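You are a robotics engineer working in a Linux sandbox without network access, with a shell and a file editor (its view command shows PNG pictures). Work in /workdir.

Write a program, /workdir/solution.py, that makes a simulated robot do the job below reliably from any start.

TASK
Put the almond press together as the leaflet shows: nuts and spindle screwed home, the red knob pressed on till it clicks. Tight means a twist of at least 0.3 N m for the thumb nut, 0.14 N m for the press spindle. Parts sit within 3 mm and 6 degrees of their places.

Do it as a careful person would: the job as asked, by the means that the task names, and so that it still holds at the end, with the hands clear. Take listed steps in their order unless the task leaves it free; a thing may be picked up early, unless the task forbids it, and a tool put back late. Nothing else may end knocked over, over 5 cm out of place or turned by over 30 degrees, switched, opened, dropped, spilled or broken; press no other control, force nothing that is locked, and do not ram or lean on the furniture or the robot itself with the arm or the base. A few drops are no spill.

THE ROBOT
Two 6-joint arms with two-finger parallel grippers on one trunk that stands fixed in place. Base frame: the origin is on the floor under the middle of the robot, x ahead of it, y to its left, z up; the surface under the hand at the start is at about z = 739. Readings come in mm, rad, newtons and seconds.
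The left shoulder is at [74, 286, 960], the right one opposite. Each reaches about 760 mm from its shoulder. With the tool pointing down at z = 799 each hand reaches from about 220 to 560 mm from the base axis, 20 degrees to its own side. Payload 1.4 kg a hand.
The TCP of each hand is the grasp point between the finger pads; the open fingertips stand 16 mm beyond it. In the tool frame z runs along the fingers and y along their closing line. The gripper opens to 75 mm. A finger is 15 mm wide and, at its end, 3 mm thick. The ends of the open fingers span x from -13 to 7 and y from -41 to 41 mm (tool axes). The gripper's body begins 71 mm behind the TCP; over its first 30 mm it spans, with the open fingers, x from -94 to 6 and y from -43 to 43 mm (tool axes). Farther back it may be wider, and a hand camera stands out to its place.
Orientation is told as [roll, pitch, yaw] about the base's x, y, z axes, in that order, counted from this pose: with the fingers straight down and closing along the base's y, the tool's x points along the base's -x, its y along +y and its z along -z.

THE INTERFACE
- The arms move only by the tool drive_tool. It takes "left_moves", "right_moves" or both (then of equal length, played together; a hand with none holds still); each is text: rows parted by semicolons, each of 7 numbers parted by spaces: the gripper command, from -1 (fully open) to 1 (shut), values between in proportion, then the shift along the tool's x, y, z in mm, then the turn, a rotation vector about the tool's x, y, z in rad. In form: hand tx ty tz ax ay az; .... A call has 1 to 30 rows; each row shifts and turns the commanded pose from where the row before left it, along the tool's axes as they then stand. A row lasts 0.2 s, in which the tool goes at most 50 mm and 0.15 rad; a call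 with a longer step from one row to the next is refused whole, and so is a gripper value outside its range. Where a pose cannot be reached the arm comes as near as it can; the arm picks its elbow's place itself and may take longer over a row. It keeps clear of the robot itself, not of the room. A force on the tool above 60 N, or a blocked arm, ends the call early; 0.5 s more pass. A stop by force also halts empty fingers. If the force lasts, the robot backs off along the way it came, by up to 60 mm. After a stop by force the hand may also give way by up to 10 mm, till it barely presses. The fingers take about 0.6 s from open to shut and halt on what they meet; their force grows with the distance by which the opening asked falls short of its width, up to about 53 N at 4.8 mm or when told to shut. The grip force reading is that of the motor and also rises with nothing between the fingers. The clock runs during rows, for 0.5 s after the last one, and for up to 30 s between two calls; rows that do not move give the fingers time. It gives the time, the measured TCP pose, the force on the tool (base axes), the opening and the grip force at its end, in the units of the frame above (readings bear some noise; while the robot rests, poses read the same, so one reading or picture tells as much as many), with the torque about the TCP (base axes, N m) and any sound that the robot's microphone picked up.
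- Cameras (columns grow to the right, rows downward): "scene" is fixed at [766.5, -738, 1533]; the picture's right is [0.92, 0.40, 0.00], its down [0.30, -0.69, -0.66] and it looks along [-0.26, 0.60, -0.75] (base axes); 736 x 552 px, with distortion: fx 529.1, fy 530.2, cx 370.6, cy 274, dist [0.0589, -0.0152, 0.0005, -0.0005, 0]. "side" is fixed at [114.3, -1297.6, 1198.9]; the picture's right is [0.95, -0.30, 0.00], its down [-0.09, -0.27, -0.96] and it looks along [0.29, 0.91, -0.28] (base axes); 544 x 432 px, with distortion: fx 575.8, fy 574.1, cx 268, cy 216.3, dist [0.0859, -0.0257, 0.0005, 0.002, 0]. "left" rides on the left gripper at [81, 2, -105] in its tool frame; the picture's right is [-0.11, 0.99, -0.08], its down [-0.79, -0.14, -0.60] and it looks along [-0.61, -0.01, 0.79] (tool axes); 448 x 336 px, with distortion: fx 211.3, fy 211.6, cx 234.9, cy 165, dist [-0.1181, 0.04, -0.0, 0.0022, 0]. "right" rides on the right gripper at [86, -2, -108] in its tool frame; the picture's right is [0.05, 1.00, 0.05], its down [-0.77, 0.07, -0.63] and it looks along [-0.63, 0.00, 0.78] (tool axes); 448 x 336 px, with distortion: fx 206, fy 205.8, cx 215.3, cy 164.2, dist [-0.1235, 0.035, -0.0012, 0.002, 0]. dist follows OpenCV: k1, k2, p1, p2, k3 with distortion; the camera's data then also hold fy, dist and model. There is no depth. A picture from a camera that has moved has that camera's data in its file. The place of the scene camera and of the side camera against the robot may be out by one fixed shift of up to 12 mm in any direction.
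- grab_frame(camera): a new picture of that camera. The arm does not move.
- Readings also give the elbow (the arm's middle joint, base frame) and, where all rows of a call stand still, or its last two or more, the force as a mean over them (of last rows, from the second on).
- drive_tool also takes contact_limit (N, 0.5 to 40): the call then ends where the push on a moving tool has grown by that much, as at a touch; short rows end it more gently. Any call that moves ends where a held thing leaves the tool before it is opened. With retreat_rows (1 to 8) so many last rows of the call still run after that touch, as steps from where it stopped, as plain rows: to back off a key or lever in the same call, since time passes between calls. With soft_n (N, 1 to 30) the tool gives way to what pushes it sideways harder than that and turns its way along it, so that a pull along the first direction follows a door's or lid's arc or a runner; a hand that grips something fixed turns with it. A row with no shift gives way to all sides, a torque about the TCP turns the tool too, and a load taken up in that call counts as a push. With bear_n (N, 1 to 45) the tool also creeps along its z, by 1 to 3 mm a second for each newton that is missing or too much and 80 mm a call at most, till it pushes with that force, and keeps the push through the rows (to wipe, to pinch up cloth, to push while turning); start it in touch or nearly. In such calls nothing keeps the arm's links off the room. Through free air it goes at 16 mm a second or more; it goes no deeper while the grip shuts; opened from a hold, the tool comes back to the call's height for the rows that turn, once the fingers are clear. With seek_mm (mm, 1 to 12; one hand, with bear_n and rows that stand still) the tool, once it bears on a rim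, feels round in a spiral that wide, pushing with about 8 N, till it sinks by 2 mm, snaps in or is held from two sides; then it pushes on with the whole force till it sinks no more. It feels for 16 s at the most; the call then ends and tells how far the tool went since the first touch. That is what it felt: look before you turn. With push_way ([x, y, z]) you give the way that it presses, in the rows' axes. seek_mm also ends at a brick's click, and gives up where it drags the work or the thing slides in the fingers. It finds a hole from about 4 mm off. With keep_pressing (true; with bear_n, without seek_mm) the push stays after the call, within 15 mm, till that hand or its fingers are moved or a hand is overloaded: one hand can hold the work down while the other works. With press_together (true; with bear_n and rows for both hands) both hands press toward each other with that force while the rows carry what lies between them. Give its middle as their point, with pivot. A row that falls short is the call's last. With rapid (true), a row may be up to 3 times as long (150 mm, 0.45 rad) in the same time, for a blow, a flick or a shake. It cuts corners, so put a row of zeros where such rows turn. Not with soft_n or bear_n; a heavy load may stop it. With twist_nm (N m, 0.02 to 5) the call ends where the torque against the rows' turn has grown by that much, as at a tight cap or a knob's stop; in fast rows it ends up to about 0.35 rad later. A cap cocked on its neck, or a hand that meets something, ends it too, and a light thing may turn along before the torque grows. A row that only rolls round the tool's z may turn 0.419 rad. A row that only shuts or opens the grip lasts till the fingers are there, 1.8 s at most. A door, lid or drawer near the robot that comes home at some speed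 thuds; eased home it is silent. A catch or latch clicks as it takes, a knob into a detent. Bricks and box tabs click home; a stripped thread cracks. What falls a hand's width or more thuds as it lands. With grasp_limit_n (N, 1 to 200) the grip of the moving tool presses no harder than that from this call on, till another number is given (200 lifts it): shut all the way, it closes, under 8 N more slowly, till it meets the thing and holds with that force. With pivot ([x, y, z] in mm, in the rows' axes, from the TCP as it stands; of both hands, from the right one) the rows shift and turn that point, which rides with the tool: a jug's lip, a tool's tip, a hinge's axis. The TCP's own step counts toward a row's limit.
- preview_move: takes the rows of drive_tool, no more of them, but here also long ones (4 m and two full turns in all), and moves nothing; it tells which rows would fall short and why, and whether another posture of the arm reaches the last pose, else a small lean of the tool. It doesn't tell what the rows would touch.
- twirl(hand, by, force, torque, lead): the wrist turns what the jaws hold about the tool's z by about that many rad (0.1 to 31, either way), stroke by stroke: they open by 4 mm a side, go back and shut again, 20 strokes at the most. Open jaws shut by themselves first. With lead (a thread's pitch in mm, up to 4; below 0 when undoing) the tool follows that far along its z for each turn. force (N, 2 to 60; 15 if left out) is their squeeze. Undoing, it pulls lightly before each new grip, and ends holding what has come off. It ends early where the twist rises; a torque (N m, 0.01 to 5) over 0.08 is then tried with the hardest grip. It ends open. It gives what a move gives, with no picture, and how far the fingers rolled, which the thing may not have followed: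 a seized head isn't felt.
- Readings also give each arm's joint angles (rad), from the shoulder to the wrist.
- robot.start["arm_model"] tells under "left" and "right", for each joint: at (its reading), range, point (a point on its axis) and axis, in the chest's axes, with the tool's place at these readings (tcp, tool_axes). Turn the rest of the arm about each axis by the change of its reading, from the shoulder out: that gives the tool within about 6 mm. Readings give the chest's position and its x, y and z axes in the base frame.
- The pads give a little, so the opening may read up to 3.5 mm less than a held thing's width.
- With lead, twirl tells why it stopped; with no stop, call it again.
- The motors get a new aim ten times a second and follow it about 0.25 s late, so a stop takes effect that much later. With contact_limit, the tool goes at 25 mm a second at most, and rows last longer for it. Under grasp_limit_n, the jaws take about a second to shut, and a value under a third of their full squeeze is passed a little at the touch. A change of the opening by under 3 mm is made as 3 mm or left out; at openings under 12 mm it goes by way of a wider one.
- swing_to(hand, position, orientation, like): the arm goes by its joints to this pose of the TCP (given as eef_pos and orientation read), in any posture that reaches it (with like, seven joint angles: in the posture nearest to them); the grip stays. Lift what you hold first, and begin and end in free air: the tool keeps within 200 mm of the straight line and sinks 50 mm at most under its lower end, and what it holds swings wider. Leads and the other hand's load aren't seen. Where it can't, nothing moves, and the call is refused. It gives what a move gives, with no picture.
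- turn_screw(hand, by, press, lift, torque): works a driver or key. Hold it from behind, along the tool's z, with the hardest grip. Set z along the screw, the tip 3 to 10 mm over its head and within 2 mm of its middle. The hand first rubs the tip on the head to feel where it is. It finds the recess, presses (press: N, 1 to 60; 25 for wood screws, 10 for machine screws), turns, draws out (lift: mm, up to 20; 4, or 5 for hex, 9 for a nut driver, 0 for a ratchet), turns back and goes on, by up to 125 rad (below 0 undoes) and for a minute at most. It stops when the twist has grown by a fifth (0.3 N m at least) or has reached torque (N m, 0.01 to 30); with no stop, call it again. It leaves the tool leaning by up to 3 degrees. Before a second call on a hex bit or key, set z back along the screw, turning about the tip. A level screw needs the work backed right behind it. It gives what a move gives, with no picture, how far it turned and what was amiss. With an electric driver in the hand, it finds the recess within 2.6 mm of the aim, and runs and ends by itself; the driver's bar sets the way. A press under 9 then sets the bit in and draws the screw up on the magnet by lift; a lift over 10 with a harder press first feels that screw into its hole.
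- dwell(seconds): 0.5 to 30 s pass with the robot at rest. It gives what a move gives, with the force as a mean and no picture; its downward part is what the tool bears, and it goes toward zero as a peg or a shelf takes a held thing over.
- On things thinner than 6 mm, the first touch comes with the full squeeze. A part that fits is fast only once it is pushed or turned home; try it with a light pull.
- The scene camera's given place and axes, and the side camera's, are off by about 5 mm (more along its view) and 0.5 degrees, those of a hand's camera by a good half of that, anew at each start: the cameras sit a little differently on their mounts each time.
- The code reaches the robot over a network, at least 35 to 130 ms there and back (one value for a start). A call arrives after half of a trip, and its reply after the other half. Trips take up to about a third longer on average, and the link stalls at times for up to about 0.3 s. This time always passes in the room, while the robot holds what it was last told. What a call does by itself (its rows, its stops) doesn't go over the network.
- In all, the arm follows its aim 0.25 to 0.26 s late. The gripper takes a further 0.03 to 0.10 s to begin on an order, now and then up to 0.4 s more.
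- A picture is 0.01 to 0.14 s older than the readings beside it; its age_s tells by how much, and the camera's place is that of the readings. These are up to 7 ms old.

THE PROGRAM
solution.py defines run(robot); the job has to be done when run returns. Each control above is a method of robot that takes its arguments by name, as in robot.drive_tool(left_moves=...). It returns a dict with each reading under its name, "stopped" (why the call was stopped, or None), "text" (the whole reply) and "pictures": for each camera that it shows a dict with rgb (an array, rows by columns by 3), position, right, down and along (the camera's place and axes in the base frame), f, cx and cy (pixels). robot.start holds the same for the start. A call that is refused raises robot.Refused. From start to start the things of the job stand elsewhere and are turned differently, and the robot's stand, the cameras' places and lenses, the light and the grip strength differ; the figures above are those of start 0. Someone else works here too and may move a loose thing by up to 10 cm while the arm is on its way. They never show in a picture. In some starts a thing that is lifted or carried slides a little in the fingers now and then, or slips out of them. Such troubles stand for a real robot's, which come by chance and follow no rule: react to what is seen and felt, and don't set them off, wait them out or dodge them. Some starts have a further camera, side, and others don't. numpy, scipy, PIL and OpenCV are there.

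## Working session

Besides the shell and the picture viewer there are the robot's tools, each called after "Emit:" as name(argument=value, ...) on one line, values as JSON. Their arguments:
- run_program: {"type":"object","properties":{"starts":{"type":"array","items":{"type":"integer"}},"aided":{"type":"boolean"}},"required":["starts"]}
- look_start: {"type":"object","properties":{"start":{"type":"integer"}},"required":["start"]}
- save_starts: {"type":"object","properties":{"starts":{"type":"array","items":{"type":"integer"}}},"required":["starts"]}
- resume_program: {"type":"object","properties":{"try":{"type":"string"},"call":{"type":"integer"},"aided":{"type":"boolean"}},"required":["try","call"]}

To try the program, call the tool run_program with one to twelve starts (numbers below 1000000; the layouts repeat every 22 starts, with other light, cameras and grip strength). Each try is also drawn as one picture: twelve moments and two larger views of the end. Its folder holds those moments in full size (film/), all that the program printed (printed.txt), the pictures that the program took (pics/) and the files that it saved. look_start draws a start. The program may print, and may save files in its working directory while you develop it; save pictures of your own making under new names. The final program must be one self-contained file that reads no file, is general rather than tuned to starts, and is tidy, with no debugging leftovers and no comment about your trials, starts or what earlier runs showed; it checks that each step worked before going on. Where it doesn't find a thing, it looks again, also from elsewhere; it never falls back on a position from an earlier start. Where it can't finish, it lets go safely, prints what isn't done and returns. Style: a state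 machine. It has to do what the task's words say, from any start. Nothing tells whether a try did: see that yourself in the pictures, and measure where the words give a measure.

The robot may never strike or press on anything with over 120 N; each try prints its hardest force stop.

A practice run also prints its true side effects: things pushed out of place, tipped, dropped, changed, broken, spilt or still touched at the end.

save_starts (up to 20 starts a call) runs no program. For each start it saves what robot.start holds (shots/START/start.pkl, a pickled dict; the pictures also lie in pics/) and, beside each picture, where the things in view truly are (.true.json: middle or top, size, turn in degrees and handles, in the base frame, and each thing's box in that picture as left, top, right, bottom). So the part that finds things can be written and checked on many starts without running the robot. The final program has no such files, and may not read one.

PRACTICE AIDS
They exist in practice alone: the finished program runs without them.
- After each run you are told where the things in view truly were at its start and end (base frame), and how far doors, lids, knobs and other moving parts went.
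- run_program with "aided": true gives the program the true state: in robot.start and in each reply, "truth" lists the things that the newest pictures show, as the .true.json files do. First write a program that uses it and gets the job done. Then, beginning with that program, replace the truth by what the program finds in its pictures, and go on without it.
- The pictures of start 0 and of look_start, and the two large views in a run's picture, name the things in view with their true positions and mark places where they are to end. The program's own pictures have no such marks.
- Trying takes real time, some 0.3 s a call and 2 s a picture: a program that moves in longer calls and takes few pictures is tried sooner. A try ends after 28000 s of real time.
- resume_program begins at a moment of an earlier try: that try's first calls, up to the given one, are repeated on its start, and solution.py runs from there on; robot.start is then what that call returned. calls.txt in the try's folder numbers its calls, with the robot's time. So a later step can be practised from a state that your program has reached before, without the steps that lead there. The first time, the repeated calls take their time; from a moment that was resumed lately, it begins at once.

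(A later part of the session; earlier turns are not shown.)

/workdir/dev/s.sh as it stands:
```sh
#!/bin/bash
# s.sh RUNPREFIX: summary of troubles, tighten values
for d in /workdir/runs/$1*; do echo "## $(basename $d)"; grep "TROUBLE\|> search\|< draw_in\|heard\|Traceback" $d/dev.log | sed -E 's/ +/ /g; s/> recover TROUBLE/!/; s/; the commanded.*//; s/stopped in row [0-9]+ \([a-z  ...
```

Emit:
run_program(starts=[166,160], aided=true)

```text
start 166: the program ran to its end; ended at 2607 s after 1321 calls; force stops 0; side effects: none; picture: runs/047_start166/film.png
truly, at the start (base frame, mm): press base middle [478.0, 155.0, 841.0], turned -89.0 degrees; catch cup middle [535.0, 572.0, 760.0], turned -179.0 degrees; cup strainer middle [321.0, 157.0, 754.0], turned 180.0 degrees; drip pan middle [353.0, 306.0, 753.0], turned 84.0 degrees; sieve plate middle [657.0, 48.0, 752.0], turned 85.0 degrees; pulp basket middle [596.0, 470.0, 770.0], turned -153.0 degrees; press ram middle [529.0, 404.0, 774.0], turned 80.0 degrees; thrust cap middle [438.0, -314.0, 748.0], turned -44.0 degrees; press yoke middle [429.0, -161.0, 752.0], turned -11.0 degrees; spacer tube middle [585.0, -60.0, 796.0], turned -38.0 degrees; spacer tube middle [596.0, -121.0, 796.0], turned -88.0 degrees; press spindle middle [716.0, -64.0, 752.0], turned 142.0 degrees; press knob middle [338.0, 489.0, 749.0], turned 167.0 degrees; thumb nut middle [400.0, -74.0, 750.0], turned -26.0 degrees; thumb nut middle [306.0, 75.0, 750.0], turned 145.0 degrees; spindle holder middle [596.0, -121.0, 756.0], turned -80.0 degrees
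truly, at the end (base frame, mm): press base middle [358.0, 255.0, 841.0], turned -111.0 degrees; catch cup middle [303.0, 277.0, 781.0], turned 111.0 degrees; cup strainer middle [304.0, 277.0, 796.0], turned -170.0 degrees; drip pan middle [372.0, 250.0, 825.0], turned -112.0 degrees; sieve plate middle [390.0, 244.0, 827.0], turned 93.0 degrees; pulp basket middle [389.0, 244.0, 850.0], turned -143.0 degrees; press ram middle [389.0, 243.0, 854.0], turned 59.0 degrees; thrust cap middle [389.0, 244.0, 884.0], turned 16.0 degrees; press yoke middle [389.0, 242.0, 923.0], turned 69.0 degrees; spacer tube middle [417.0, 312.0, 863.0], turned 2.0 degrees; spacer tube middle [363.0, 174.0, 863.0], turned -52.0 degrees; press spindle middle [389.0, 242.0, 934.0], turned -144.0 degrees; press knob middle [389.0, 242.0, 970.0], turned 126.0 degrees; thumb nut middle [362.0, 173.0, 934.0], turned 179.0 degrees; thumb nut middle [416.0, 312.0, 934.0], turned 11.0 degrees

start 160: the program ran to its end; ended at 1935 s after 1014 calls; force stops 0; side effects: none; picture: runs/047_start160/film.png
truly, at the start (base frame, mm): press base middle [478.0, -173.0, 841.0], turned 127.0 degrees; catch cup middle [481.0, 237.0, 758.0], turned -57.0 degrees; cup strainer middle [565.0, 2.0, 752.0], turned 59.0 degrees; drip pan middle [332.0, 109.0, 751.0], turned 13.0 degrees; sieve plate middle [325.0, 290.0, 749.0], turned -169.0 degrees; pulp basket middle [482.0, 110.0, 768.0], turned -165.0 degrees; press ram middle [620.0, 137.0, 772.0], turned -65.0 degrees; thrust cap middle [392.0, -374.0, 746.0], turned -10.0 degrees; press yoke middle [464.0, -473.0, 749.0], turned 101.0 degrees; spacer tube middle [586.0, -366.0, 795.0], turned 20.0 degrees; spacer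 tube middle [588.0, -430.0, 795.0], turned 163.0 degrees; press spindle middle [363.0, -484.0, 750.0], turned -67.0 degrees; press knob middle [660.0, -296.0, 747.0], turned -90.0 degrees; thumb nut middle [379.0, -530.0, 747.0], turned 102.0 degrees; thumb nut middle [302.0, -390.0, 747.0], turned -47.0 degrees; spindle holder middle [588.0, -430.0, 754.0], turned -89.0 degrees
truly, at the end (base frame, mm): press base middle [370.0, -135.0, 841.0], turned 136.0 degrees; catch cup middle [415.0, -90.0, 779.0], turned -31.0 degrees; cup strainer middle [416.0, -91.0, 795.0], turned 84.0 degrees; drip pan middle [360.0, -145.0, 824.0], turned 135.0 degrees; sieve plate middle [345.0, -158.0, 827.0], turned 167.0 degrees; pulp basket middle [346.0, -158.0, 851.0], turned 158.0 degrees; press ram middle [346.0, -159.0, 855.0], turned -99.0 degrees; thrust cap middle [345.0, -160.0, 886.0], turned 25.0 degrees; press yoke middle [346.0, -159.0, 926.0], turned 136.0 degrees; spacer tube middle [291.0, -105.0, 864.0], turned 60.0 degrees; spacer tube middle [402.0, -213.0, 864.0], turned 177.0 degrees; press spindle middle [346.0, -159.0, 937.0], turned -102.0 degrees; press knob middle [346.0, -159.0, 975.0], turned -65.0 degrees; thumb nut middle [291.0, -106.0, 938.0], turned 28.0 degrees; thumb nut middle [401.0, -213.0, 938.0], turned -151.0 degrees
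```

```bash
cd /workdir && grep -h "SCOUR\|scour trouble\|SEARCHED\|< survey" runs/047*/dev.log | cut -c1-130; dev/s.sh 047
```

```text
  35    60 < survey size 1.026 level 738.0 base at [ 481. -175.  738.] lean 0.0 | relerr [ 3.  -2.4 -0.4] tilt 0 yaw 127.0/127
 111   222 SCOUR pan True [-1.1  0.6 -0.5 -0.   0.   0.2] 11 s
 117   238 SCOUR nut True [-0.5  0.4 -0.3 -0.   0.   0. ] 10 s
 122   252 SCOUR spindle True [ 6.4 -2.  -0.4 -0.   0.   0.7] 10 s
 128   268 SCOUR basket True [-2.7  2.   0.1 -0.   0.   0. ] 11 s
 134   285 SCOUR tube True [-0.3 -0.3  0.2  0.   0.  -0.3] 11 s
 139   301 SCOUR holder True [  -3.7 -381.6    0.6   -0.     0.   -84.8] 10 s
 146   318 SEARCHED pan True
  35    61 < survey size 0.992 level 738.3 base at [479. 153. 738.] lean 0.0 | relerr [ 1.2 -2.2 -3.5] tilt 0 yaw -89.0/-89
  64   143 < survey size 0.992 level 737.9 base at [479. 153. 738.] lean 0.0 | relerr [ 1.5 -1.9 -3.9] tilt 0 yaw -89.0/-89
 174   370 SCOUR pan True [ 1.   2.   0.2 -0.  -0.   0.3] 10 s
 179   385 SCOUR nut True [ 0.   0.3 -0.7  0.  -0.   0. ] 10 s
 186   404 SCOUR spindle True [-1.5 -2.1 -0.  -0.   0.   0.3] 10 s
 192   422 SCOUR basket True [-1.3  0.   0.8 -0.  -0.   0. ] 12 s
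 198   440 SCOUR tube True [ 0.4 -0.   0.3  0.   0.   0.1] 12 s
 203   456 SCOUR holder True [ 166.6 -380.6   -0.4   -0.     0.   -94. ] 11 s
 210   476 SEARCHED pan True
## 047_start160
139 > search pan|278 > search basket|1000 [drive_tool] heard: snap|
T 0.57 left 1.5; T 0.11 left -0.8; T 0.57 left -0.7; T 0.45 left -1.5; pecks: cup:1 strainer:1 pan:1 sieve:1 basket:1 ram:2 cap:1 tube:1 tube:1 yoke:1 nut:1 nut:1 spindle:1 knob:1
## 047_start166
203 > search pan|422 > search sieve|1125 > search spindle|1132 < draw_in want [ 705.2 -130.9]|1147 > search spindle|1306 [drive_tool] heard: snap|
T 0.51 left 0.4; T 0.53 left 1.4; T 0.31 left -0.2; pecks: cup:1 strainer:1 pan:11 sieve:1 basket:1 ram:1 cap:1 tube:1 tube:1 yoke:1 nut:1 nut:1 spindle:1 knob:1
```

```bash
cd /workdir; ls; ls dev src; wc -l src/*
```

```text
cache
ck
dev
pics
runs
shots
solution.py
src
start0
v
dev:
__pycache__
aids.py
both.sh
build.py
cal.pkl
cal_a.pkl
cal_b.pkl
dims.pkl
ed.py
fit0.py
fit1.py
fit2.py
fit3.py
fit4.py
geo.py
harness.py
hooks.py
l.sh
lib.py
lint.py
m.py
mont.py
p.py
plot.py
s.sh
shapes_p.py
stop.py
stop_refind.py.off
t_cache.py
t_cal.py
t_drag.py
t_find.py
t_leaf.py
t_maps.py
t_plan.py
t_refind.py
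t_see.py
t_site.py
t_stats.py
t_top.py
t_top2.py
t_weed.py
t_zoom.py
x_e1.py
x_job.py
x_probe.py
x_survey.py
xarm.py

src:
00_head.py
10_solids.py
15_shapes.py
20_picture.py
30_belief.py
35_kinematics.py
40_arm.py
50_world.py
55_routes.py
60_finding.py
65_looking.py
70_gripping.py
75_handling.py
80_arranging.py
82_raking.py
85_fastening.py
90_job.py
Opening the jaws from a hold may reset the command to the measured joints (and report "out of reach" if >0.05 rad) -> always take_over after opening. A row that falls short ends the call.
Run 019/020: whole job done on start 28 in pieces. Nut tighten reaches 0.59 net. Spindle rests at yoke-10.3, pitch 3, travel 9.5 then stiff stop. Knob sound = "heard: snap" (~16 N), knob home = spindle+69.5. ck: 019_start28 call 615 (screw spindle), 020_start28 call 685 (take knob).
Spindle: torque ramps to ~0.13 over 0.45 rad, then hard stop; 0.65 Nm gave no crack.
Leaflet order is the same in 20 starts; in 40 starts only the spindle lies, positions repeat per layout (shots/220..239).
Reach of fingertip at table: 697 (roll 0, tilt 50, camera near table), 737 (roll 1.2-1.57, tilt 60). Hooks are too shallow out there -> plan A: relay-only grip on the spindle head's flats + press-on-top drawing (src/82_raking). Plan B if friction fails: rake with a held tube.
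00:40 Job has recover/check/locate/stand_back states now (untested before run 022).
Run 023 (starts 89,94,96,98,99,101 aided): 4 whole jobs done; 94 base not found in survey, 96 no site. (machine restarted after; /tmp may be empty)
    97 src/00_head.py
   137 src/10_solids.py
    49 src/15_shapes.py
   197 src/20_picture.py
   101 src/30_belief.py
    58 src/35_kinematics.py
   284 src/40_arm.py
   211 src/50_world.py
   115 src/55_routes.py
   323 src/60_finding.py
   134 src/65_looking.py
   156 src/70_gripping.py
   261 src/75_handling.py
   177 src/80_arranging.py
    87 src/82_raking.py
   118 src/85_fastening.py
   206 src/90_job.py
  2711 total
```

```bash
cd /workdir; cat src/60_finding.py
```

```text
# ---------------------------------------------------------------- finding things

CELL = 5.0
CELLS = np.stack(np.meshgrid(np.arange(80, 950, CELL), np.arange(-950, 850, CELL), indexing="ij"), -1)
TABLE_WIDTH, TABLE_DEPTH = 1300.0, 700.0
TONE_WEIGHTS = np.float32([1, 3, 2])
CORE = (abs(CELLS - [480, -50]) < [200, 480]).all(-1)

# For each kind, the boldest and largest first: the height and the half sides (or the radius) of the patch that it
# makes when seen from above, and the bearings to try it at.
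ALL_ROUND = np.arange(24) * PI / 12
PATCHES = {
    "knob": (10, [27], [0]), "pan": (12, [46], ALL_ROUND[::3]), "yoke": (10, [94, 16], ALL_ROUND[:12]),
    "base": (30, [100, 100], ALL_ROUND), "leaflet": (0, [215, 70], np.radians(np.arange(-99, -80, 3))),
    "strainer": (18, [27], [0]), "holder": (20, [92, 28], ALL_ROUND[:12]), "tube": (0, [], [0]),
    "ram": (12, [33], [0]), "nut": (10, [14], [0]), "cap": (8, [16], [0]), "sieve": (3, [38], [0]),
    "basket": (30, [65], [0]), "cup": (20, [36], [0]), "spindle": (10, [40, 13], ALL_ROUND)}
BOLD = ("knob", "pan", "yoke", "base", "strainer", "nut")
CRISPNESS = {"leaflet": -1, "base": -0.05, "cap": 0.2, "knob": 0.1, "pan": 0.1, "sieve": 0.12, "basket": 0.06}
SPINDLE_LYING = shift(z=10.7) @ pose(ry(math.radians(81.7))) @ shift(z=-40)
HOLDER_SEATS = [(x, 0, 4.8) for x in (-62.7, 0, 62.7)]


class View:
    """A picture with the readings that belong to it, for searching the table."""

    def __init__(self, world, camera):
        self.world, self.reply, self.picture = world, world.reply, world.picture(camera)
        self.settled = camera == "scene"
        self.fix()

    def fix(self):
        """Takes the camera's pose as now believed, and tells the picture's tones from the table's."""
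        self.camera, self.robot = self.world.cameras[self.picture.camera].T, self.world.robot_bodies()
        tones = np.log(self.picture.rgb) @ OPPONENT.T
        self.busy = cv2.GaussianBlur(norm(self.picture.slopes(1.0)[..., ::3]), (0, 0), 1.5)
        pixels, shows = self.cells(0)
        core = shows & CORE
        u, v = (pixels[core] if core.sum() > 100 else pixels[shows]).astype(int).T
        plain = self.busy[v, u] <= np.median(self.busy[v, u])
        self.tones = tones - np.median(tones[v[plain], u[plain]], axis=0)

    def screens(self):
        return self.robot + [thing.body() for thing in self.world.known()]

    def cells(self, height):
        """Where the cells of a level plane show in the picture, and which do so apart from all that is known."""
        picture = self.picture
        points = np.dstack([CELLS, np.full(CELLS.shape[:2], self.world.level + height)])
        pixels = np.ascontiguousarray(picture.project(apply(inv(self.camera), points)), np.float32)
        grid = np.stack(np.meshgrid(*(np.arange(2, n + 3, 5) for n in picture.size)), -1)
        ranges = cast(self.screens(), self.camera[:3, 3], picture.rays(grid) @ self.camera[:3, :3].T, -9.0)[0]
        u, v = (np.clip(pixels, 0, picture.size - 1) // 5).astype(int).transpose(2, 0, 1)
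        return pixels, picture.within(pixels, 2) & (ranges > 1e5).reshape(grid.shape[:2])[v, u]

    def oddness(self):
        """For each pixel, how unlike the bare table it is (0 to 1)."""
        return np.minimum(np.maximum(self.busy / 0.25, norm(self.tones * TONE_WEIGHTS)), 1)

    def likeness(self, kind):
        """For each pixel, how much it looks like a kind of thing (0 to 1)."""
        tone = np.float32(TONES[SHAPES[kind][0].stuff])
        if kind == "spindle":
            return np.minimum(np.log(self.picture.sheen.rgb[..., 0]), 1)
        if norm(tone) < 0.55:
            return self.oddness()
        share = self.tones @ tone / (tone @ tone)
        astray = norm(self.tones - share[..., None] * tone) / (0.25 + 0.5 * norm(self.tones))
        return np.clip(1.3 * share, 0, 1) * np.exp(-astray ** 2)


def overhead(views, height, measure):
    """A measure of the views' pixels, as a mean over the cells of a level plane, and which cells were seen."""
    total, count = np.zeros((2, *CELLS.shape[:2]), np.float32)
    for view in views:
        pixels, shows = view.cells(height)
        total += shows * cv2.remap(measure(view), pixels, None, cv2.INTER_LINEAR)
        count += shows
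    return total / np.maximum(count, 1), count > 0


class Top:
    """The table's top, from the straight steps in tone that its near edge and its ends make."""

    def __init__(self, views):
        oddness, seen = overhead(views, 0, View.oddness)
        tones = (overhead(views, 0, lambda view: view.tones @ weights)[0] for weights in np.diag(TONE_WEIGHTS))
        blurred = [ndimage.gaussian_filter(cells, 1.5) for cells in (1.0 * seen, *tones)]
        slopes = np.array(np.gradient(blurred[1:] / (blurred[0] + 1e-3), axis=(1, 2))) * ndimage.binary_erosion(seen)
        places = np.arange(-1100, 1100, CELL)

        def rises(across, chosen, slope_across, slope_along):
            edges = np.clip((slope_across - 2 * slope_along) / 0.03, 0, 1)
            edge, odd, count = (np.histogram(across[chosen], places, weights=cells[chosen])[0]
                                for cells in (edges, oddness, 1.0 * seen))
            outer, inner = (np.mean([np.roll(odd / np.maximum(count, 1), -k) for k in steps], axis=0)
                            for steps in (range(1, 4), range(-9, -2)))
            return edge * (0.25 + np.maximum(outer - 1.5 * inner, 0))

        fits = []
        for yaw in np.radians(np.arange(-30, 31)):
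            u, v = np.moveaxis(CELLS @ rz(yaw)[:2, :2], -1, 0)
            slope_u, slope_v = norm(np.einsum("dcxy,de->exyc", slopes, rz(yaw)[:2, :2]))
            near_rises = rises(-u, abs(v - v[CORE].mean()) < 550, slope_u, slope_v) * (abs(places[1:] + 220) < 120)
            near = -places[near_rises.argmax()]
            left, right = (rises(s * v, abs(u - near - 250) < 230, slope_v, slope_u) for s in (1, -1))
            widths = places[1:, None] + places[1:]
            ends = (left[:, None] + right) * (abs(widths - TABLE_WIDTH) < 0.05 * TABLE_WIDTH)
            i, j = np.unravel_index(ends.argmax(), ends.shape)
            fits.append((near_rises.max() + ends.max(), yaw, near, places[i], -places[j]))
        _, self.yaw, self.near, self.left, self.right = max(fits)

    def walls(self):
        """What may stand beyond the table's ends and its back."""
        back, high = self.near + TABLE_DEPTH, (0, 2000)
        spans = (((0, back), (self.left, self.left + 200)), ((self.near, back), (self.right - 250, self.right - 50)),
                 ((back, back + 200), (self.right, self.left)))
        return [Body([box(TABLE, *span, high, False)], pose(rz(self.yaw))) for span in spans]

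    def inside(self, points):
        """How far points lie within the top's edges."""
        u, v = np.moveaxis(np.asarray(points)[..., :2] @ rz(self.yaw)[:2, :2], -1, 0)
        return np.min([u - self.near, self.near + TABLE_DEPTH - u, self.left - v, v - self.right], axis=0)


def resting(kind):
    return SPINDLE_LYING if kind == "spindle" else np.eye(4)


def likely_poses(world, views, kind):
    """Poses on the table at which a patch of this kind's colour and size stands out most."""
    height, halves, yaws = PATCHES[kind]
    motley = kind == "base" and any(part.seat for part in world.things)
    like, seen = overhead(views, height, View.oddness if motley else lambda view: view.likeness(kind))
    n = round(norm(halves) / CELL) + 6
    around = CELL * np.stack(np.mgrid[-n:n + 1, -n:n + 1], -1)
    in_patch = shift(y=20 - halves[-1]) if kind == "leaflet" else resting(kind)
    margins = np.minimum(world.top.inside(CELLS), world.top.inside(CELLS + 80 * heading(world.top.yaw)[:2]))
    on_top = margins > (5 if kind == "spindle" else -25)  # the grey floor beyond the edge looks like steel
    if motley:  # a press that is half built has not got far from where it was last seen
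        on_top &= norm(CELLS - world.the(kind).at[:2]) < 160
    if kind == "leaflet":
        on_top, yaws = (world.top.inside(CELLS) > 100) & (world.top.inside(CELLS - [450, 0]) > 0), yaws + world.top.yaw
    for yaw in yaws:
        local = around @ rz(yaw)[:2, :2]
        beyond = norm(around) - halves if len(halves) == 1 else (abs(local) - halves).max(-1)
        inner, outer = np.float32(beyond <= 1), np.float32((beyond > 1) & (beyond < 27))
        if kind == "leaflet":
            outer *= local[..., 1] < -20
        like_in, like_out, seen_in, seen_out = (cv2.filter2D(np.float32(cells), -1, kernel / kernel.sum())
                                                for cells in (like, seen) for kernel in (inner, outer))
        merit = on_top * (like_in / (seen_in + 0.3) - (like_out + 0.02) / (seen_out + 0.05))
        for _ in range(8 if len(yaws) == 1 else 3 if kind in ("spindle", "pan", "yoke") or motley else 1):
            spot = CELLS[np.unravel_index(merit.argmax(), merit.shape)]
            yield merit.max(), pose(rz(yaw), [*spot, world.level]) @ in_patch
            merit[norm(CELLS - spot) < 35] = 0


class Guess:
    """A pose at which a thing might be, and how well the views bear it out."""

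    def __init__(self, thing, T, views, patch=0.0, size=None):
        self.thing, self.T, self.views, self.patch, self.merit = thing, T, views, patch, 0.0
        self.size = size or thing.scale.value[0]

    def outlines(self, view):
        """What ought to show in a view of the thing, and of the bold parts that are fitted on it."""
        own = Body(SHAPES[self.thing.kind], self.T, self.size)
        if not view.picture.within(view.picture.project(apply(inv(view.camera), own.middle)), -0.5 * own.extent):
            return []
        fitted = {part.body(self.T @ part.value): part.kind for part in view.world.things if part.parent is self.thing}
        outlines = [Outline(view.picture, view.camera, body, view.known + [b for b in (own, *fitted) if b is not body])
                    for body in (own, *fitted) if body is own or fitted[body] in BOLD]
        return [outline for outline in outlines if outline.border.sum() >= 6]

    def best_views(self, count):
        worth = {view: sum(o.border.sum() * o.shown ** 2 for o in self.outlines(view)) for view in self.views}
        return sorted(filter(worth.get, worth), key=worth.get, reverse=True)[:count]

    def improve(self, views, across, turn, growth, rng):
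        """Takes the pose and size nearby that fit some views best."""
        self.views, self.merit = views, 0.0
        outlines = [outline for view in views for outline in self.outlines(view)]
        if outlines:
            sigmas = np.array([across, across, 0, 0, 0, turn, growth])
            modes = np.diag(sigmas)[:, sigmas > 0]
            motions = [np.dstack([outline.motion(self.T[:3, 3]), outline.growth(self.T[:3, 3])]) @ modes
                       for outline in outlines]
            drawn = best_draw(outlines, motions, rng)
            self.T, self.size = nudge(self.T, modes[:6] @ drawn), self.size * (1 + modes[6] @ drawn)
            weights = np.array([outline.shown ** 2 for outline in outlines])
            merits = [outline.merit(motion @ drawn) for outline, motion in zip(outlines, motions)]
            self.merit = weights @ merits / (weights.sum() + 0.2) + 0.3 * self.patch
        return self


def find(world, thing, views, least):
    """Looks for a thing all over the table, and notes where it is if a guess has at `least` this merit."""
    rng, holder = world.rng, world.the("holder")
    turn, growth = (0.015, 0.04) if thing.kind == "leaflet" else (0.06 * (len(PATCHES[thing.kind][2]) > 1), 0)
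    if thing.kind == "tube":
        likely, doubt = [(0.5, holder.point(*seat)) for seat in HOLDER_SEATS if holder.found], 2
    else:
        likely, doubt = list(likely_poses(world, views, thing.kind)), 16 if turn else 7
    likely = [(patch, T) for patch, T in likely if patch > 0.03 and not overlaps(world, thing, T, -8)]
    likely = [(patch, T) for patch, T in likely if patch > 0.3 * max(patch for patch, _ in likely)]
    if not turn and thing.kind != "tube":
        likely += [(patch, pose(p=16 * heading(k * PI / 2)) @ T) for patch, T in likely[:2] for k in range(4)]
    if thing.kind == "basket":  # its height smears its patch
        likely += [(patch, pose(p=32 * heading(k * PI / 4)) @ T) for patch, T in likely[:4] for k in range(8)]
    if thing.kind in ("yoke", "holder", "leaflet"):
        boldest = sorted(likely, key=lambda pair: -pair[0])[:2]
        likely += [(patch, T @ shift(along)) for patch, T in boldest for along in (-90, -60, -30, 30, 60, 90)]
    if world.top.inside(thing.at) > 0:  # it may lie where it was last seen after all
        last = thing.T @ inv(resting(thing.kind))
        likely.append((0.1, pose(rz(bearing(last[:, 0])), [*last[:2, 3], world.level]) @ resting(thing.kind)))
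    for view in views:
        view.known = view.screens()
    guesses, chosen = [], {}
    for patch, T in likely:
        cell = tuple(thing.body(T).middle[:2] // 60)
        if cell not in chosen:
            chosen[cell] = Guess(thing, T, views).best_views(6)
        guess = Guess(thing, T, views, patch).improve(chosen[cell][:2], doubt, 1.5 * turn, growth, rng)
        guesses.append((guess, chosen[cell]))
    guesses = sorted((pair for pair in guesses if not overlaps(world, thing, pair[0].T)), key=lambda p: -p[0].merit)
    thing.hunches = [thing.body(guess.T).middle for guess, _ in guesses]
    guesses = [guess.improve(shown, 2 + 100 * growth, turn / 3, growth / 2, rng) for guess, shown in guesses[:5]]
    best = max(guesses, key=lambda guess: guess.merit, default=None)
    if best and thing.kind == "leaflet":
        best = slide_along(world, best)
    if best and thing.kind == "pan":
        best = turn_spout(world, best)
    if best and best.merit >= least + CRISPNESS.get(thing.kind, 0):
        thing.put(world.table, best.T, flat(60, turn))
        thing.found, thing.scale.value = True, np.array([best.size])
    return thing.found


def slide_along(world, best):
    """Tries the leaflet all along its foot and at several sizes, since its pictures' frames look like its edges."""
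    def worth(guess):
        body = Body(SHAPES["leaflet"], guess.T, guess.size)
        return guess.merit - 0.15 * any(other.body().distance(body.skin()).min() < -8 for other in world.known())

    for step in (30, 22, 30, 14):
        guesses = [Guess(best.thing, best.T @ shift(k * step), best.views, best.patch, size)
                   for k in range(-6, 7) for size in (0.94, 1, 1.06)]
        best = max(best, *(guess.improve(guess.views, 8, 0.025, 0.015, world.rng) for guess in guesses), key=worth)
    return best


def turn_spout(world, best):
    """Tries the pan's spout all the way round, since some views hide it."""
    guesses = [Guess(best.thing, T, best.views, best.patch) for T in best.T @ spins(36)]
    return max((guess.improve(guess.views, 2, 0.05, 0, world.rng) for guess in guesses), key=lambda guess: guess.merit)


def overlaps(world, thing, T, room=-2.0):
    body = thing.body(T)
    points = body.middle[None] if thing.kind in ("tube", "leaflet") else np.vstack([body.middle, body.skin()])
    return any(other.distance(points).min() < room or norm(other.middle - body.middle) < 25
               for other in (other.body() for other in world.known()))


def calibrate(world, views):
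    """Fits the known things to the views, which tells how the cameras and the arms truly stand.

    Returns each thing's qualities of fit.
    """
    now, record = world.reply, collections.defaultdict(list)
    if any(view.settled for view in views if view.picture.camera != "scene"):
        world.belief.fade()  # the same pictures must not count twice
    for view in views:
        world.read(view.reply)
        arm = world.arms.get(view.picture.camera)
        if arm:
            world.fit(view.picture, [Finger(arm, s) for s in (-1, 1)])
        before = world.belief.save()
        qualities = world.anchor(view.picture, roam=0 if view.settled else np.inf)
        weights = [3 if thing.kind == "base" else 1 for thing in qualities]
        if np.dot(weights, [quality - 0.5 for quality in qualities.values()]) < 0.6:
            world.belief.restore(before)
        else:
            view.settled = True
            for thing, quality in qualities.items():
                record[thing].append(quality)
    for view in views:
        world.read(view.reply)
        view.fix()
    world.read(now)
    return record


def weed(world, views):
    """Forgets the loose things that the views do not bear out."""
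    for thing, qualities in calibrate(world, views).items():
        if thing.parent is world.table and np.mean(qualities) < 0.36:
            thing.found = False


def missing(world, kinds=tuple(PATCHES)):
    return [thing for kind in kinds for thing in world.all(kind) if not thing.found]


def make_out(world, views):
    """Finds the bold things in the fixed camera's views, sets the other views by them, and finds the rest."""
    def richness(view):
        shown = sum(Outline(view.picture, view.camera, thing.body(), view.robot).shown for thing in world.known())
        return shown + 100 * (view.picture.camera == "scene")

    for cameras, kinds, least in (("scene", BOLD, 0.42), ("scene left right", PATCHES, 0.36),
                                  ("scene left right", PATCHES, 0.26)):
        if missing(world, kinds):
            world.top = Top([view for view in views if view.picture.camera != "side"])
            world.walls = world.top.walls()
            for nut in world.all("nut"):
                nut.found &= world.the("yoke").found  # the yoke's boss looks like a nut
            for thing in missing(world, kinds):
                find(world, thing, [view for view in views if view.picture.camera in cameras], least)
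            weed(world, sorted(views, key=richness, reverse=True))
            if cameras == "scene" and world.the("pan").parent is world.table:
                world.the("pan").found = False  # one viewpoint does not tell how it is turned
```

```bash
cd /workdir; cat src/65_looking.py src/90_job.py
```

```text
# ---------------------------------------------------------------- looking

# Where the left hand stands to see its side of the table: TCP, bearing and tilt. The right hand mirrors it.
TOUR = [((290, 280, 1015), 0.0, 0.05), ((300, 245, 1020), 1.2, 0.1), ((400, 270, 1050), 0.45, 0.4),
        ((390, 190, 1050), -0.35, 0.45), ((270, 150, 1015), -1.1, 0.05)]


def tour(arm, stray=0.0):
    """Views from the hand all over its side of the table, from places that stray by so many rad."""
    world, mirror, views = arm.world, np.sign(SHOULDER[arm.side][1]), []
    for place, toward, tilt in TOUR:
        q = inverse(arm.side, pose(hand_axes(mirror * toward, tilt), np.multiply(place, [1, mirror, 1])))
        q = q + stray * world.rng.uniform(-1, 1, 6) * [0.5, 0, 0, 0.5, 0, 1]
        q = np.minimum(q, JOINT_HIGH + arm.value[OFFSET] - 0.02)
        if Space(arm).clearance(q[None])[0] > 15:
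            travel(arm, q)
            views.append(View(world, arm.side))
    if arm.side == "right":
        travel(arm, tucked(1.15))
    views.append(View(world, "scene"))
    tuck(arm, 0)
    return views


def survey(world, stray=0.0):
    for arm in world.arms.values():
        tuck(arm, 0)
    views = [View(world, camera) for camera in world.fixed]
    for arm in world.arms.values():
        views += tour(arm, stray)
    make_out(world, views)


def vantage(arm, point, things=(), nearest=190.0, unlike=None):
    """Joint angles from which the hand's camera sees a point and some things well, or None.

    `unlike` is the place of another camera whose view this one is to cross.
    """
    world, count = arm.world, 1500
    draw = functools.partial(world.rng.uniform, size=count)
    toward = bearing(point - SHOULDER[arm.side]) + draw(-1.3, 1.3)
    slant, distance = draw(0.35, 1.3) if things else draw(0.2, 0.85), draw(nearest, nearest + 330)
    sights = hand_axes(toward, slant)[:, :, 2]
    R = hand_axes(toward + draw(-0.45, 0.45), slant - draw(0.2, 0.5))
    q = arm.solve(pose(R, point - distance[:, None] * sights - R @ arm.camera.value[:3, 3]))
    merit = 200 / distance * np.exp(-0.15 * q[:, 4] ** 2 - 0.08 * q[:, 5] ** 2)
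    if unlike is not None:
        merit *= 0.3 + abs(np.sin(toward - bearing(point - unlike)))
    order = np.argsort(-np.nan_to_num(merit))
    order = order[roomy(arm, q[order])][:400]
    order = order[Space(arm).clearance(q[order], WIDE_OPEN) > 35][:40:4] if len(order) else order
    if not len(order):
        return None
    screens = [STAND, *(thing.body() for thing in world.known()), *world.other(arm).bodies()]

    def shown(i):
        camera = arm.tool_at(q[i]) @ arm.camera.value
        return np.prod([0.1 + Sighting(thing, arm.lens, camera, screens).outline.shown for thing in things])

    return q[max(order, key=lambda i: merit[i] * shown(i))]


def look_at(arm, point, things=(), **wishes):
    """Brings the hand's camera to bear on a point. False if it cannot."""
    q = vantage(arm, point, things, **wishes)
    path = None if q is None else route(arm, q)
    if path is not None:
        arm.asked = arm.asked if arm.held else WIDE_OPEN
        arm.follow(path, settle=3)
    return path is not None


def measure(world, cameras, things):
    """Fits things in a new picture of each camera. Gives each thing's best quality."""
    best = dict.fromkeys(things, 0.0)
    for camera in cameras:
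        for thing, quality in world.fit(world.picture(camera), things).items():
            best[thing] = max(best[thing], quality)
    return best


def still_there(world, camera, thing):
    """Measures a thing on the table anew, among its neighbours. False if it is not about where it was."""
    picture, turns = world.picture(camera), len(PATCHES[thing.kind][2]) > 1
    world.anchor(picture, but=[thing])
    quality = world.track(picture, thing, [flat(across, 0.015 * across * turns, 0.3) for across in (1.5, 7)])
    return quality is None or quality >= 0.45


def views_of(world, spot, nearest):
    """Two views of a spot on the table that cross each other, from the nearer hand."""
    arm, views = min(world.arms.values(), key=lambda arm: arm.reach(spot)), []
    make_way(arm)
    for camera in ("scene", arm.side):
        if look_at(arm, spot, nearest=nearest, unlike=world.cameras[camera].T[:3, 3]):
            views.append(View(world, arm.side))
    return views


def scour(world, thing):
    """Looks from near by at a missing thing's last place, and at the spots that were most like it."""
    spots = [spot for spot in (thing.at, *thing.hunches) if world.top.inside(spot) > -25]
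    nearest = 520 if missing(world, ("base", "leaflet")) else 330  # so as to stay above whatever is missing
    for _ in range(5):
        if spots and not thing.found:
            views = views_of(world, np.array([*spots[0][:2], world.level]), nearest)
            calibrate(world, views)
            if views and find(world, thing, views, 0.3):
                weed(world, views)
            spots = [spot for spot in spots if norm((spot - spots[0])[:2]) > 80]


def search(world, thing):
    """Looks for a thing that is not where it was: first about that place, then all over the table."""
    last = np.array([*thing.at[:2], world.level])
    thing.put(world.table, thing.T, np.zeros(6))
    for arm in world.arms.values():
        make_way(arm)
    thing.found = False
    views = [View(world, "scene"), *views_of(world, last, 400)]
    weed(world, views)
    for lost in missing(world):
        find(world, lost, views, 0.3)
    weed(world, views)
    if missing(world):
        survey(world, stray=0.3)


def glance(world):
    """Looks for any loose thing that the fixed camera no longer shows where it was."""
    qualities = world.anchor(world.picture("scene"))
    doubtful = [thing for thing, quality in qualities.items() if quality < 0.28 and thing.parent is world.table]
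    if doubtful:
        search(world, doubtful[0])
# ---------------------------------------------------------------- the job

# The leaflet's steps: the part, what it goes on, its place there, and how deep it goes in or over.
STEPS = [
    ("cup", "base", (0, RING_Y, SHELF_Z + 1.3), 3),
    ("strainer", "cup", (0, 0, 21.5), 14),
    ("pan", "base", (0, AXIS_Y, BLOCK_Z + 1.2), 7),
    ("sieve", "pan", (0, 0, 4.5), 12),
    ("basket", "pan", (0, 0, 8), 8),
    ("ram", "basket", (0, 0, 0.5), 57),
    ("cap", "ram", (0, 0, 57), 8),
    *[("tube", "base", (x, AXIS_Y, BLOCK_Z + 1), 127.5) for x in (-ROD_X, ROD_X)],
    ("yoke", "base", (0, AXIS_Y, 172.7), 26.3),
    *[("nut", "base", (x, AXIS_Y, 193), 6) for x in (-ROD_X, ROD_X)],
    ("spindle", "yoke", (0, 0, -10.3), 30),
    ("knob", "spindle", (0, 0, 70.3), 9.3)]
PATIENCE = 70  # states that may pass without a step being ticked off


class Job:
    """The state machine. Each state is a method that does its step, checks it and returns the next state."""

    def __init__(self, robot):
        self.world = world = World(robot)
        self.seats = [Seat(world, *step) for step in STEPS]
        self.state, self.patience = self.look_round, PATIENCE
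        self.site = self.thing = self.plan = self.stopover = self.trouble = None
        self.cameras, self.stuck, self.failures = [], [], 0
        self.leeway = 1.6  # mm by which the cap may seem to be off the spindle's axis

    def step(self):
        self.patience -= 1
        try:
            self.state = self.state() if self.patience > 0 else self.stand_back()
        except (Trouble, ValueError) as trouble:
            self.state, self.trouble = self.recover, trouble

    def part(self):
        """The part for the leaflet's next step."""
        return next(thing for thing in self.world.all(self.seats[0].kind) if thing.seat in (None, self.seats[0]))

    def look_round(self):
        world = self.world
        for arm in world.arms.values():
            arm.take_over()
        for stray in (0.0, 0.3, 0.3):
            survey(world, stray)
            if not missing(world):
                return self.make_room
        return self.look_closer

    def look_closer(self):
        for thing in missing(self.world):
            scour(self.world, thing)
        for thing in (self.world.the("base"), self.part()):
            if not thing.found:
                self.trouble = f"the {thing.kind} is not to be seen"
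                return self.stand_back
        return self.make_room

    def make_room(self):
        """Clears the base's way to where the hands can work on it."""
        world, base = self.world, self.world.the("base")
        if not (base.found and self.part().found):
            return self.look_round
        self.site, in_way = choose_site(world, self.stuck)
        for self.thing in in_way:
            relay = plan_relay(world, Grips(world, self.thing), self.site)
            if relay:
                self.plan, self.stopover = relay
                return self.take
        if in_way:
            self.stuck += in_way
            return self.make_room
        return self.draw_base if norm(self.site[:3, 3] - base.at) > 0 else self.choose

    def draw_base(self):
        self.thing = self.world.the("base")
        drag(self.world, self.site)
        return self.make_room

    def choose(self):
        """Decides how the next part gets to its seat: at once, by a stopover, or after something has been shifted."""
        world, seat, self.thing = self.world, self.seats[0], self.part()
        ways = Grips(world, self.thing)
        self.plan, self.stopover = ways.plan(ways.fitting(seat)), None
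        if self.plan:
            return self.take
        relay = plan_relay(world, ways, self.site, seat)
        neighbour = None if ways.plan() else hindrance(world, self.thing)
        if neighbour:
            relay = plan_relay(world, Grips(world, neighbour), self.site)
        if not relay:
            self.plan = best_pull(world, ways)
            return self.pull
        self.thing, (self.plan, self.stopover) = neighbour or self.thing, relay
        return self.take

    def pull(self):
        draw_in(self.world, self.thing, self.plan)
        return self.make_room

    def take(self):
        make_way(self.plan.arm)
        self.failures = 0
        if not pick(self.plan, self.thing):
            return self.make_room
        return self.fit if self.stopover is None else self.put_aside

    def put_aside(self):
        arm = self.plan.arm
        set_down(arm, spare_places(arm) if self.failures else self.stopover @ grips(self.thing)[1])
        return self.make_room

    def fit(self):
        base = self.world.the("base")
        if not still_there(self.world, "scene", base):
            search(self.world, base)
        fitting = Fitting(self.plan.arm, self.seats[0])
        fitting.approach()
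        fitting.enter()
        fitting.lower()
        if self.thing.kind in PAN_PLAY:
            fitting.centre()
        fitting.release()
        self.cameras = fitting.cameras
        return self.check

    def check(self):
        """Sees whether the part sits right. One that is ajar, or a cap off the spindle's axis, is taken up again."""
        thing, cameras, self.cameras = self.thing, self.cameras, []
        if not inspect(self.world, thing, cameras):
            thing.seat = None
            return self.locate
        if not thing.seat.holds(thing):
            return self.make_room
        if thing.kind == "cap" and norm(thing.seat.off_axis(thing)) > self.leeway:
            self.leeway += 0.3
            return self.make_room
        return self.screw if thing.kind in THREADED else self.press if thing.kind == "knob" else self.tick_off

    def screw(self):
        screwing = Screwing(self.world, self.thing)
        thread, strokes = screwing.thread, screwing.thread.travel / screwing.advance
        screwing.come()
        for count in range(int(1.5 * strokes) + 4):
            if screwing.left() > (0.3 if count < strokes - 1 else 1.5) and count < 1.5 * strokes:
                screwing.stroke()
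            elif screwing.tighten() > thread.tight + 0.06 and screwing.left() < 2.5:
                withdraw(screwing.arm, 35)
                return self.tick_off
        raise Trouble(f"the {self.thing.kind} does not get tight")

    def press(self):
        if not press_on(self.world, self.thing):
            raise Trouble("the knob has not clicked")
        return self.tick_off

    def tick_off(self):
        self.seats.pop(0)
        self.world.heard, self.world.whim, self.patience, self.thing = "", 0.0, PATIENCE, None
        return self.glance_round if self.seats else self.stand_back

    def glance_round(self):
        glance(self.world)
        return self.make_room

    def recover(self):
        """Gets the hands into free air. A part that is still held gets a second try, and then a new grip."""
        self.failures += 1
        self.world.whim += 0.7
        self.stuck.clear()
        for arm in self.world.arms.values():
            back_off(arm)
        if any(arm.held for arm in self.world.arms.values()):
            return self.fit if self.stopover is None and self.failures < 2 else self.put_aside
        return self.make_room if not self.thing else self.check if self.thing.seat else self.locate

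    def locate(self):
        """Finds a thing that may have got anywhere, its own seat included."""
        thing, seat = self.thing, self.seats[0]
        if thing is self.part() and thing.parent is self.world.table and norm((thing.at - seat.pose()[:3, 3])[:2]) < 15:
            seat.take(thing)
            return self.check
        search(self.world, thing)
        return self.make_room

    def stand_back(self):
        """Sets down what is still held, gets both hands clear and tells what is left undone."""
        arms = list(self.world.arms.values())
        for arm in arms * 3:
            with contextlib.suppress(Trouble, ValueError):
                back_off(arm)
                if arm.held:
                    set_down(arm, spare_places(arm))
        for arm in arms:
            with contextlib.suppress(Trouble):
                make_way(arm)
        if self.seats:
            print(f"Not fitted: {', '.join(seat.kind for seat in self.seats)}. Last trouble: {self.trouble}.")


def run(robot):
    job = Job(robot)
    while job.state:
        job.step()
```

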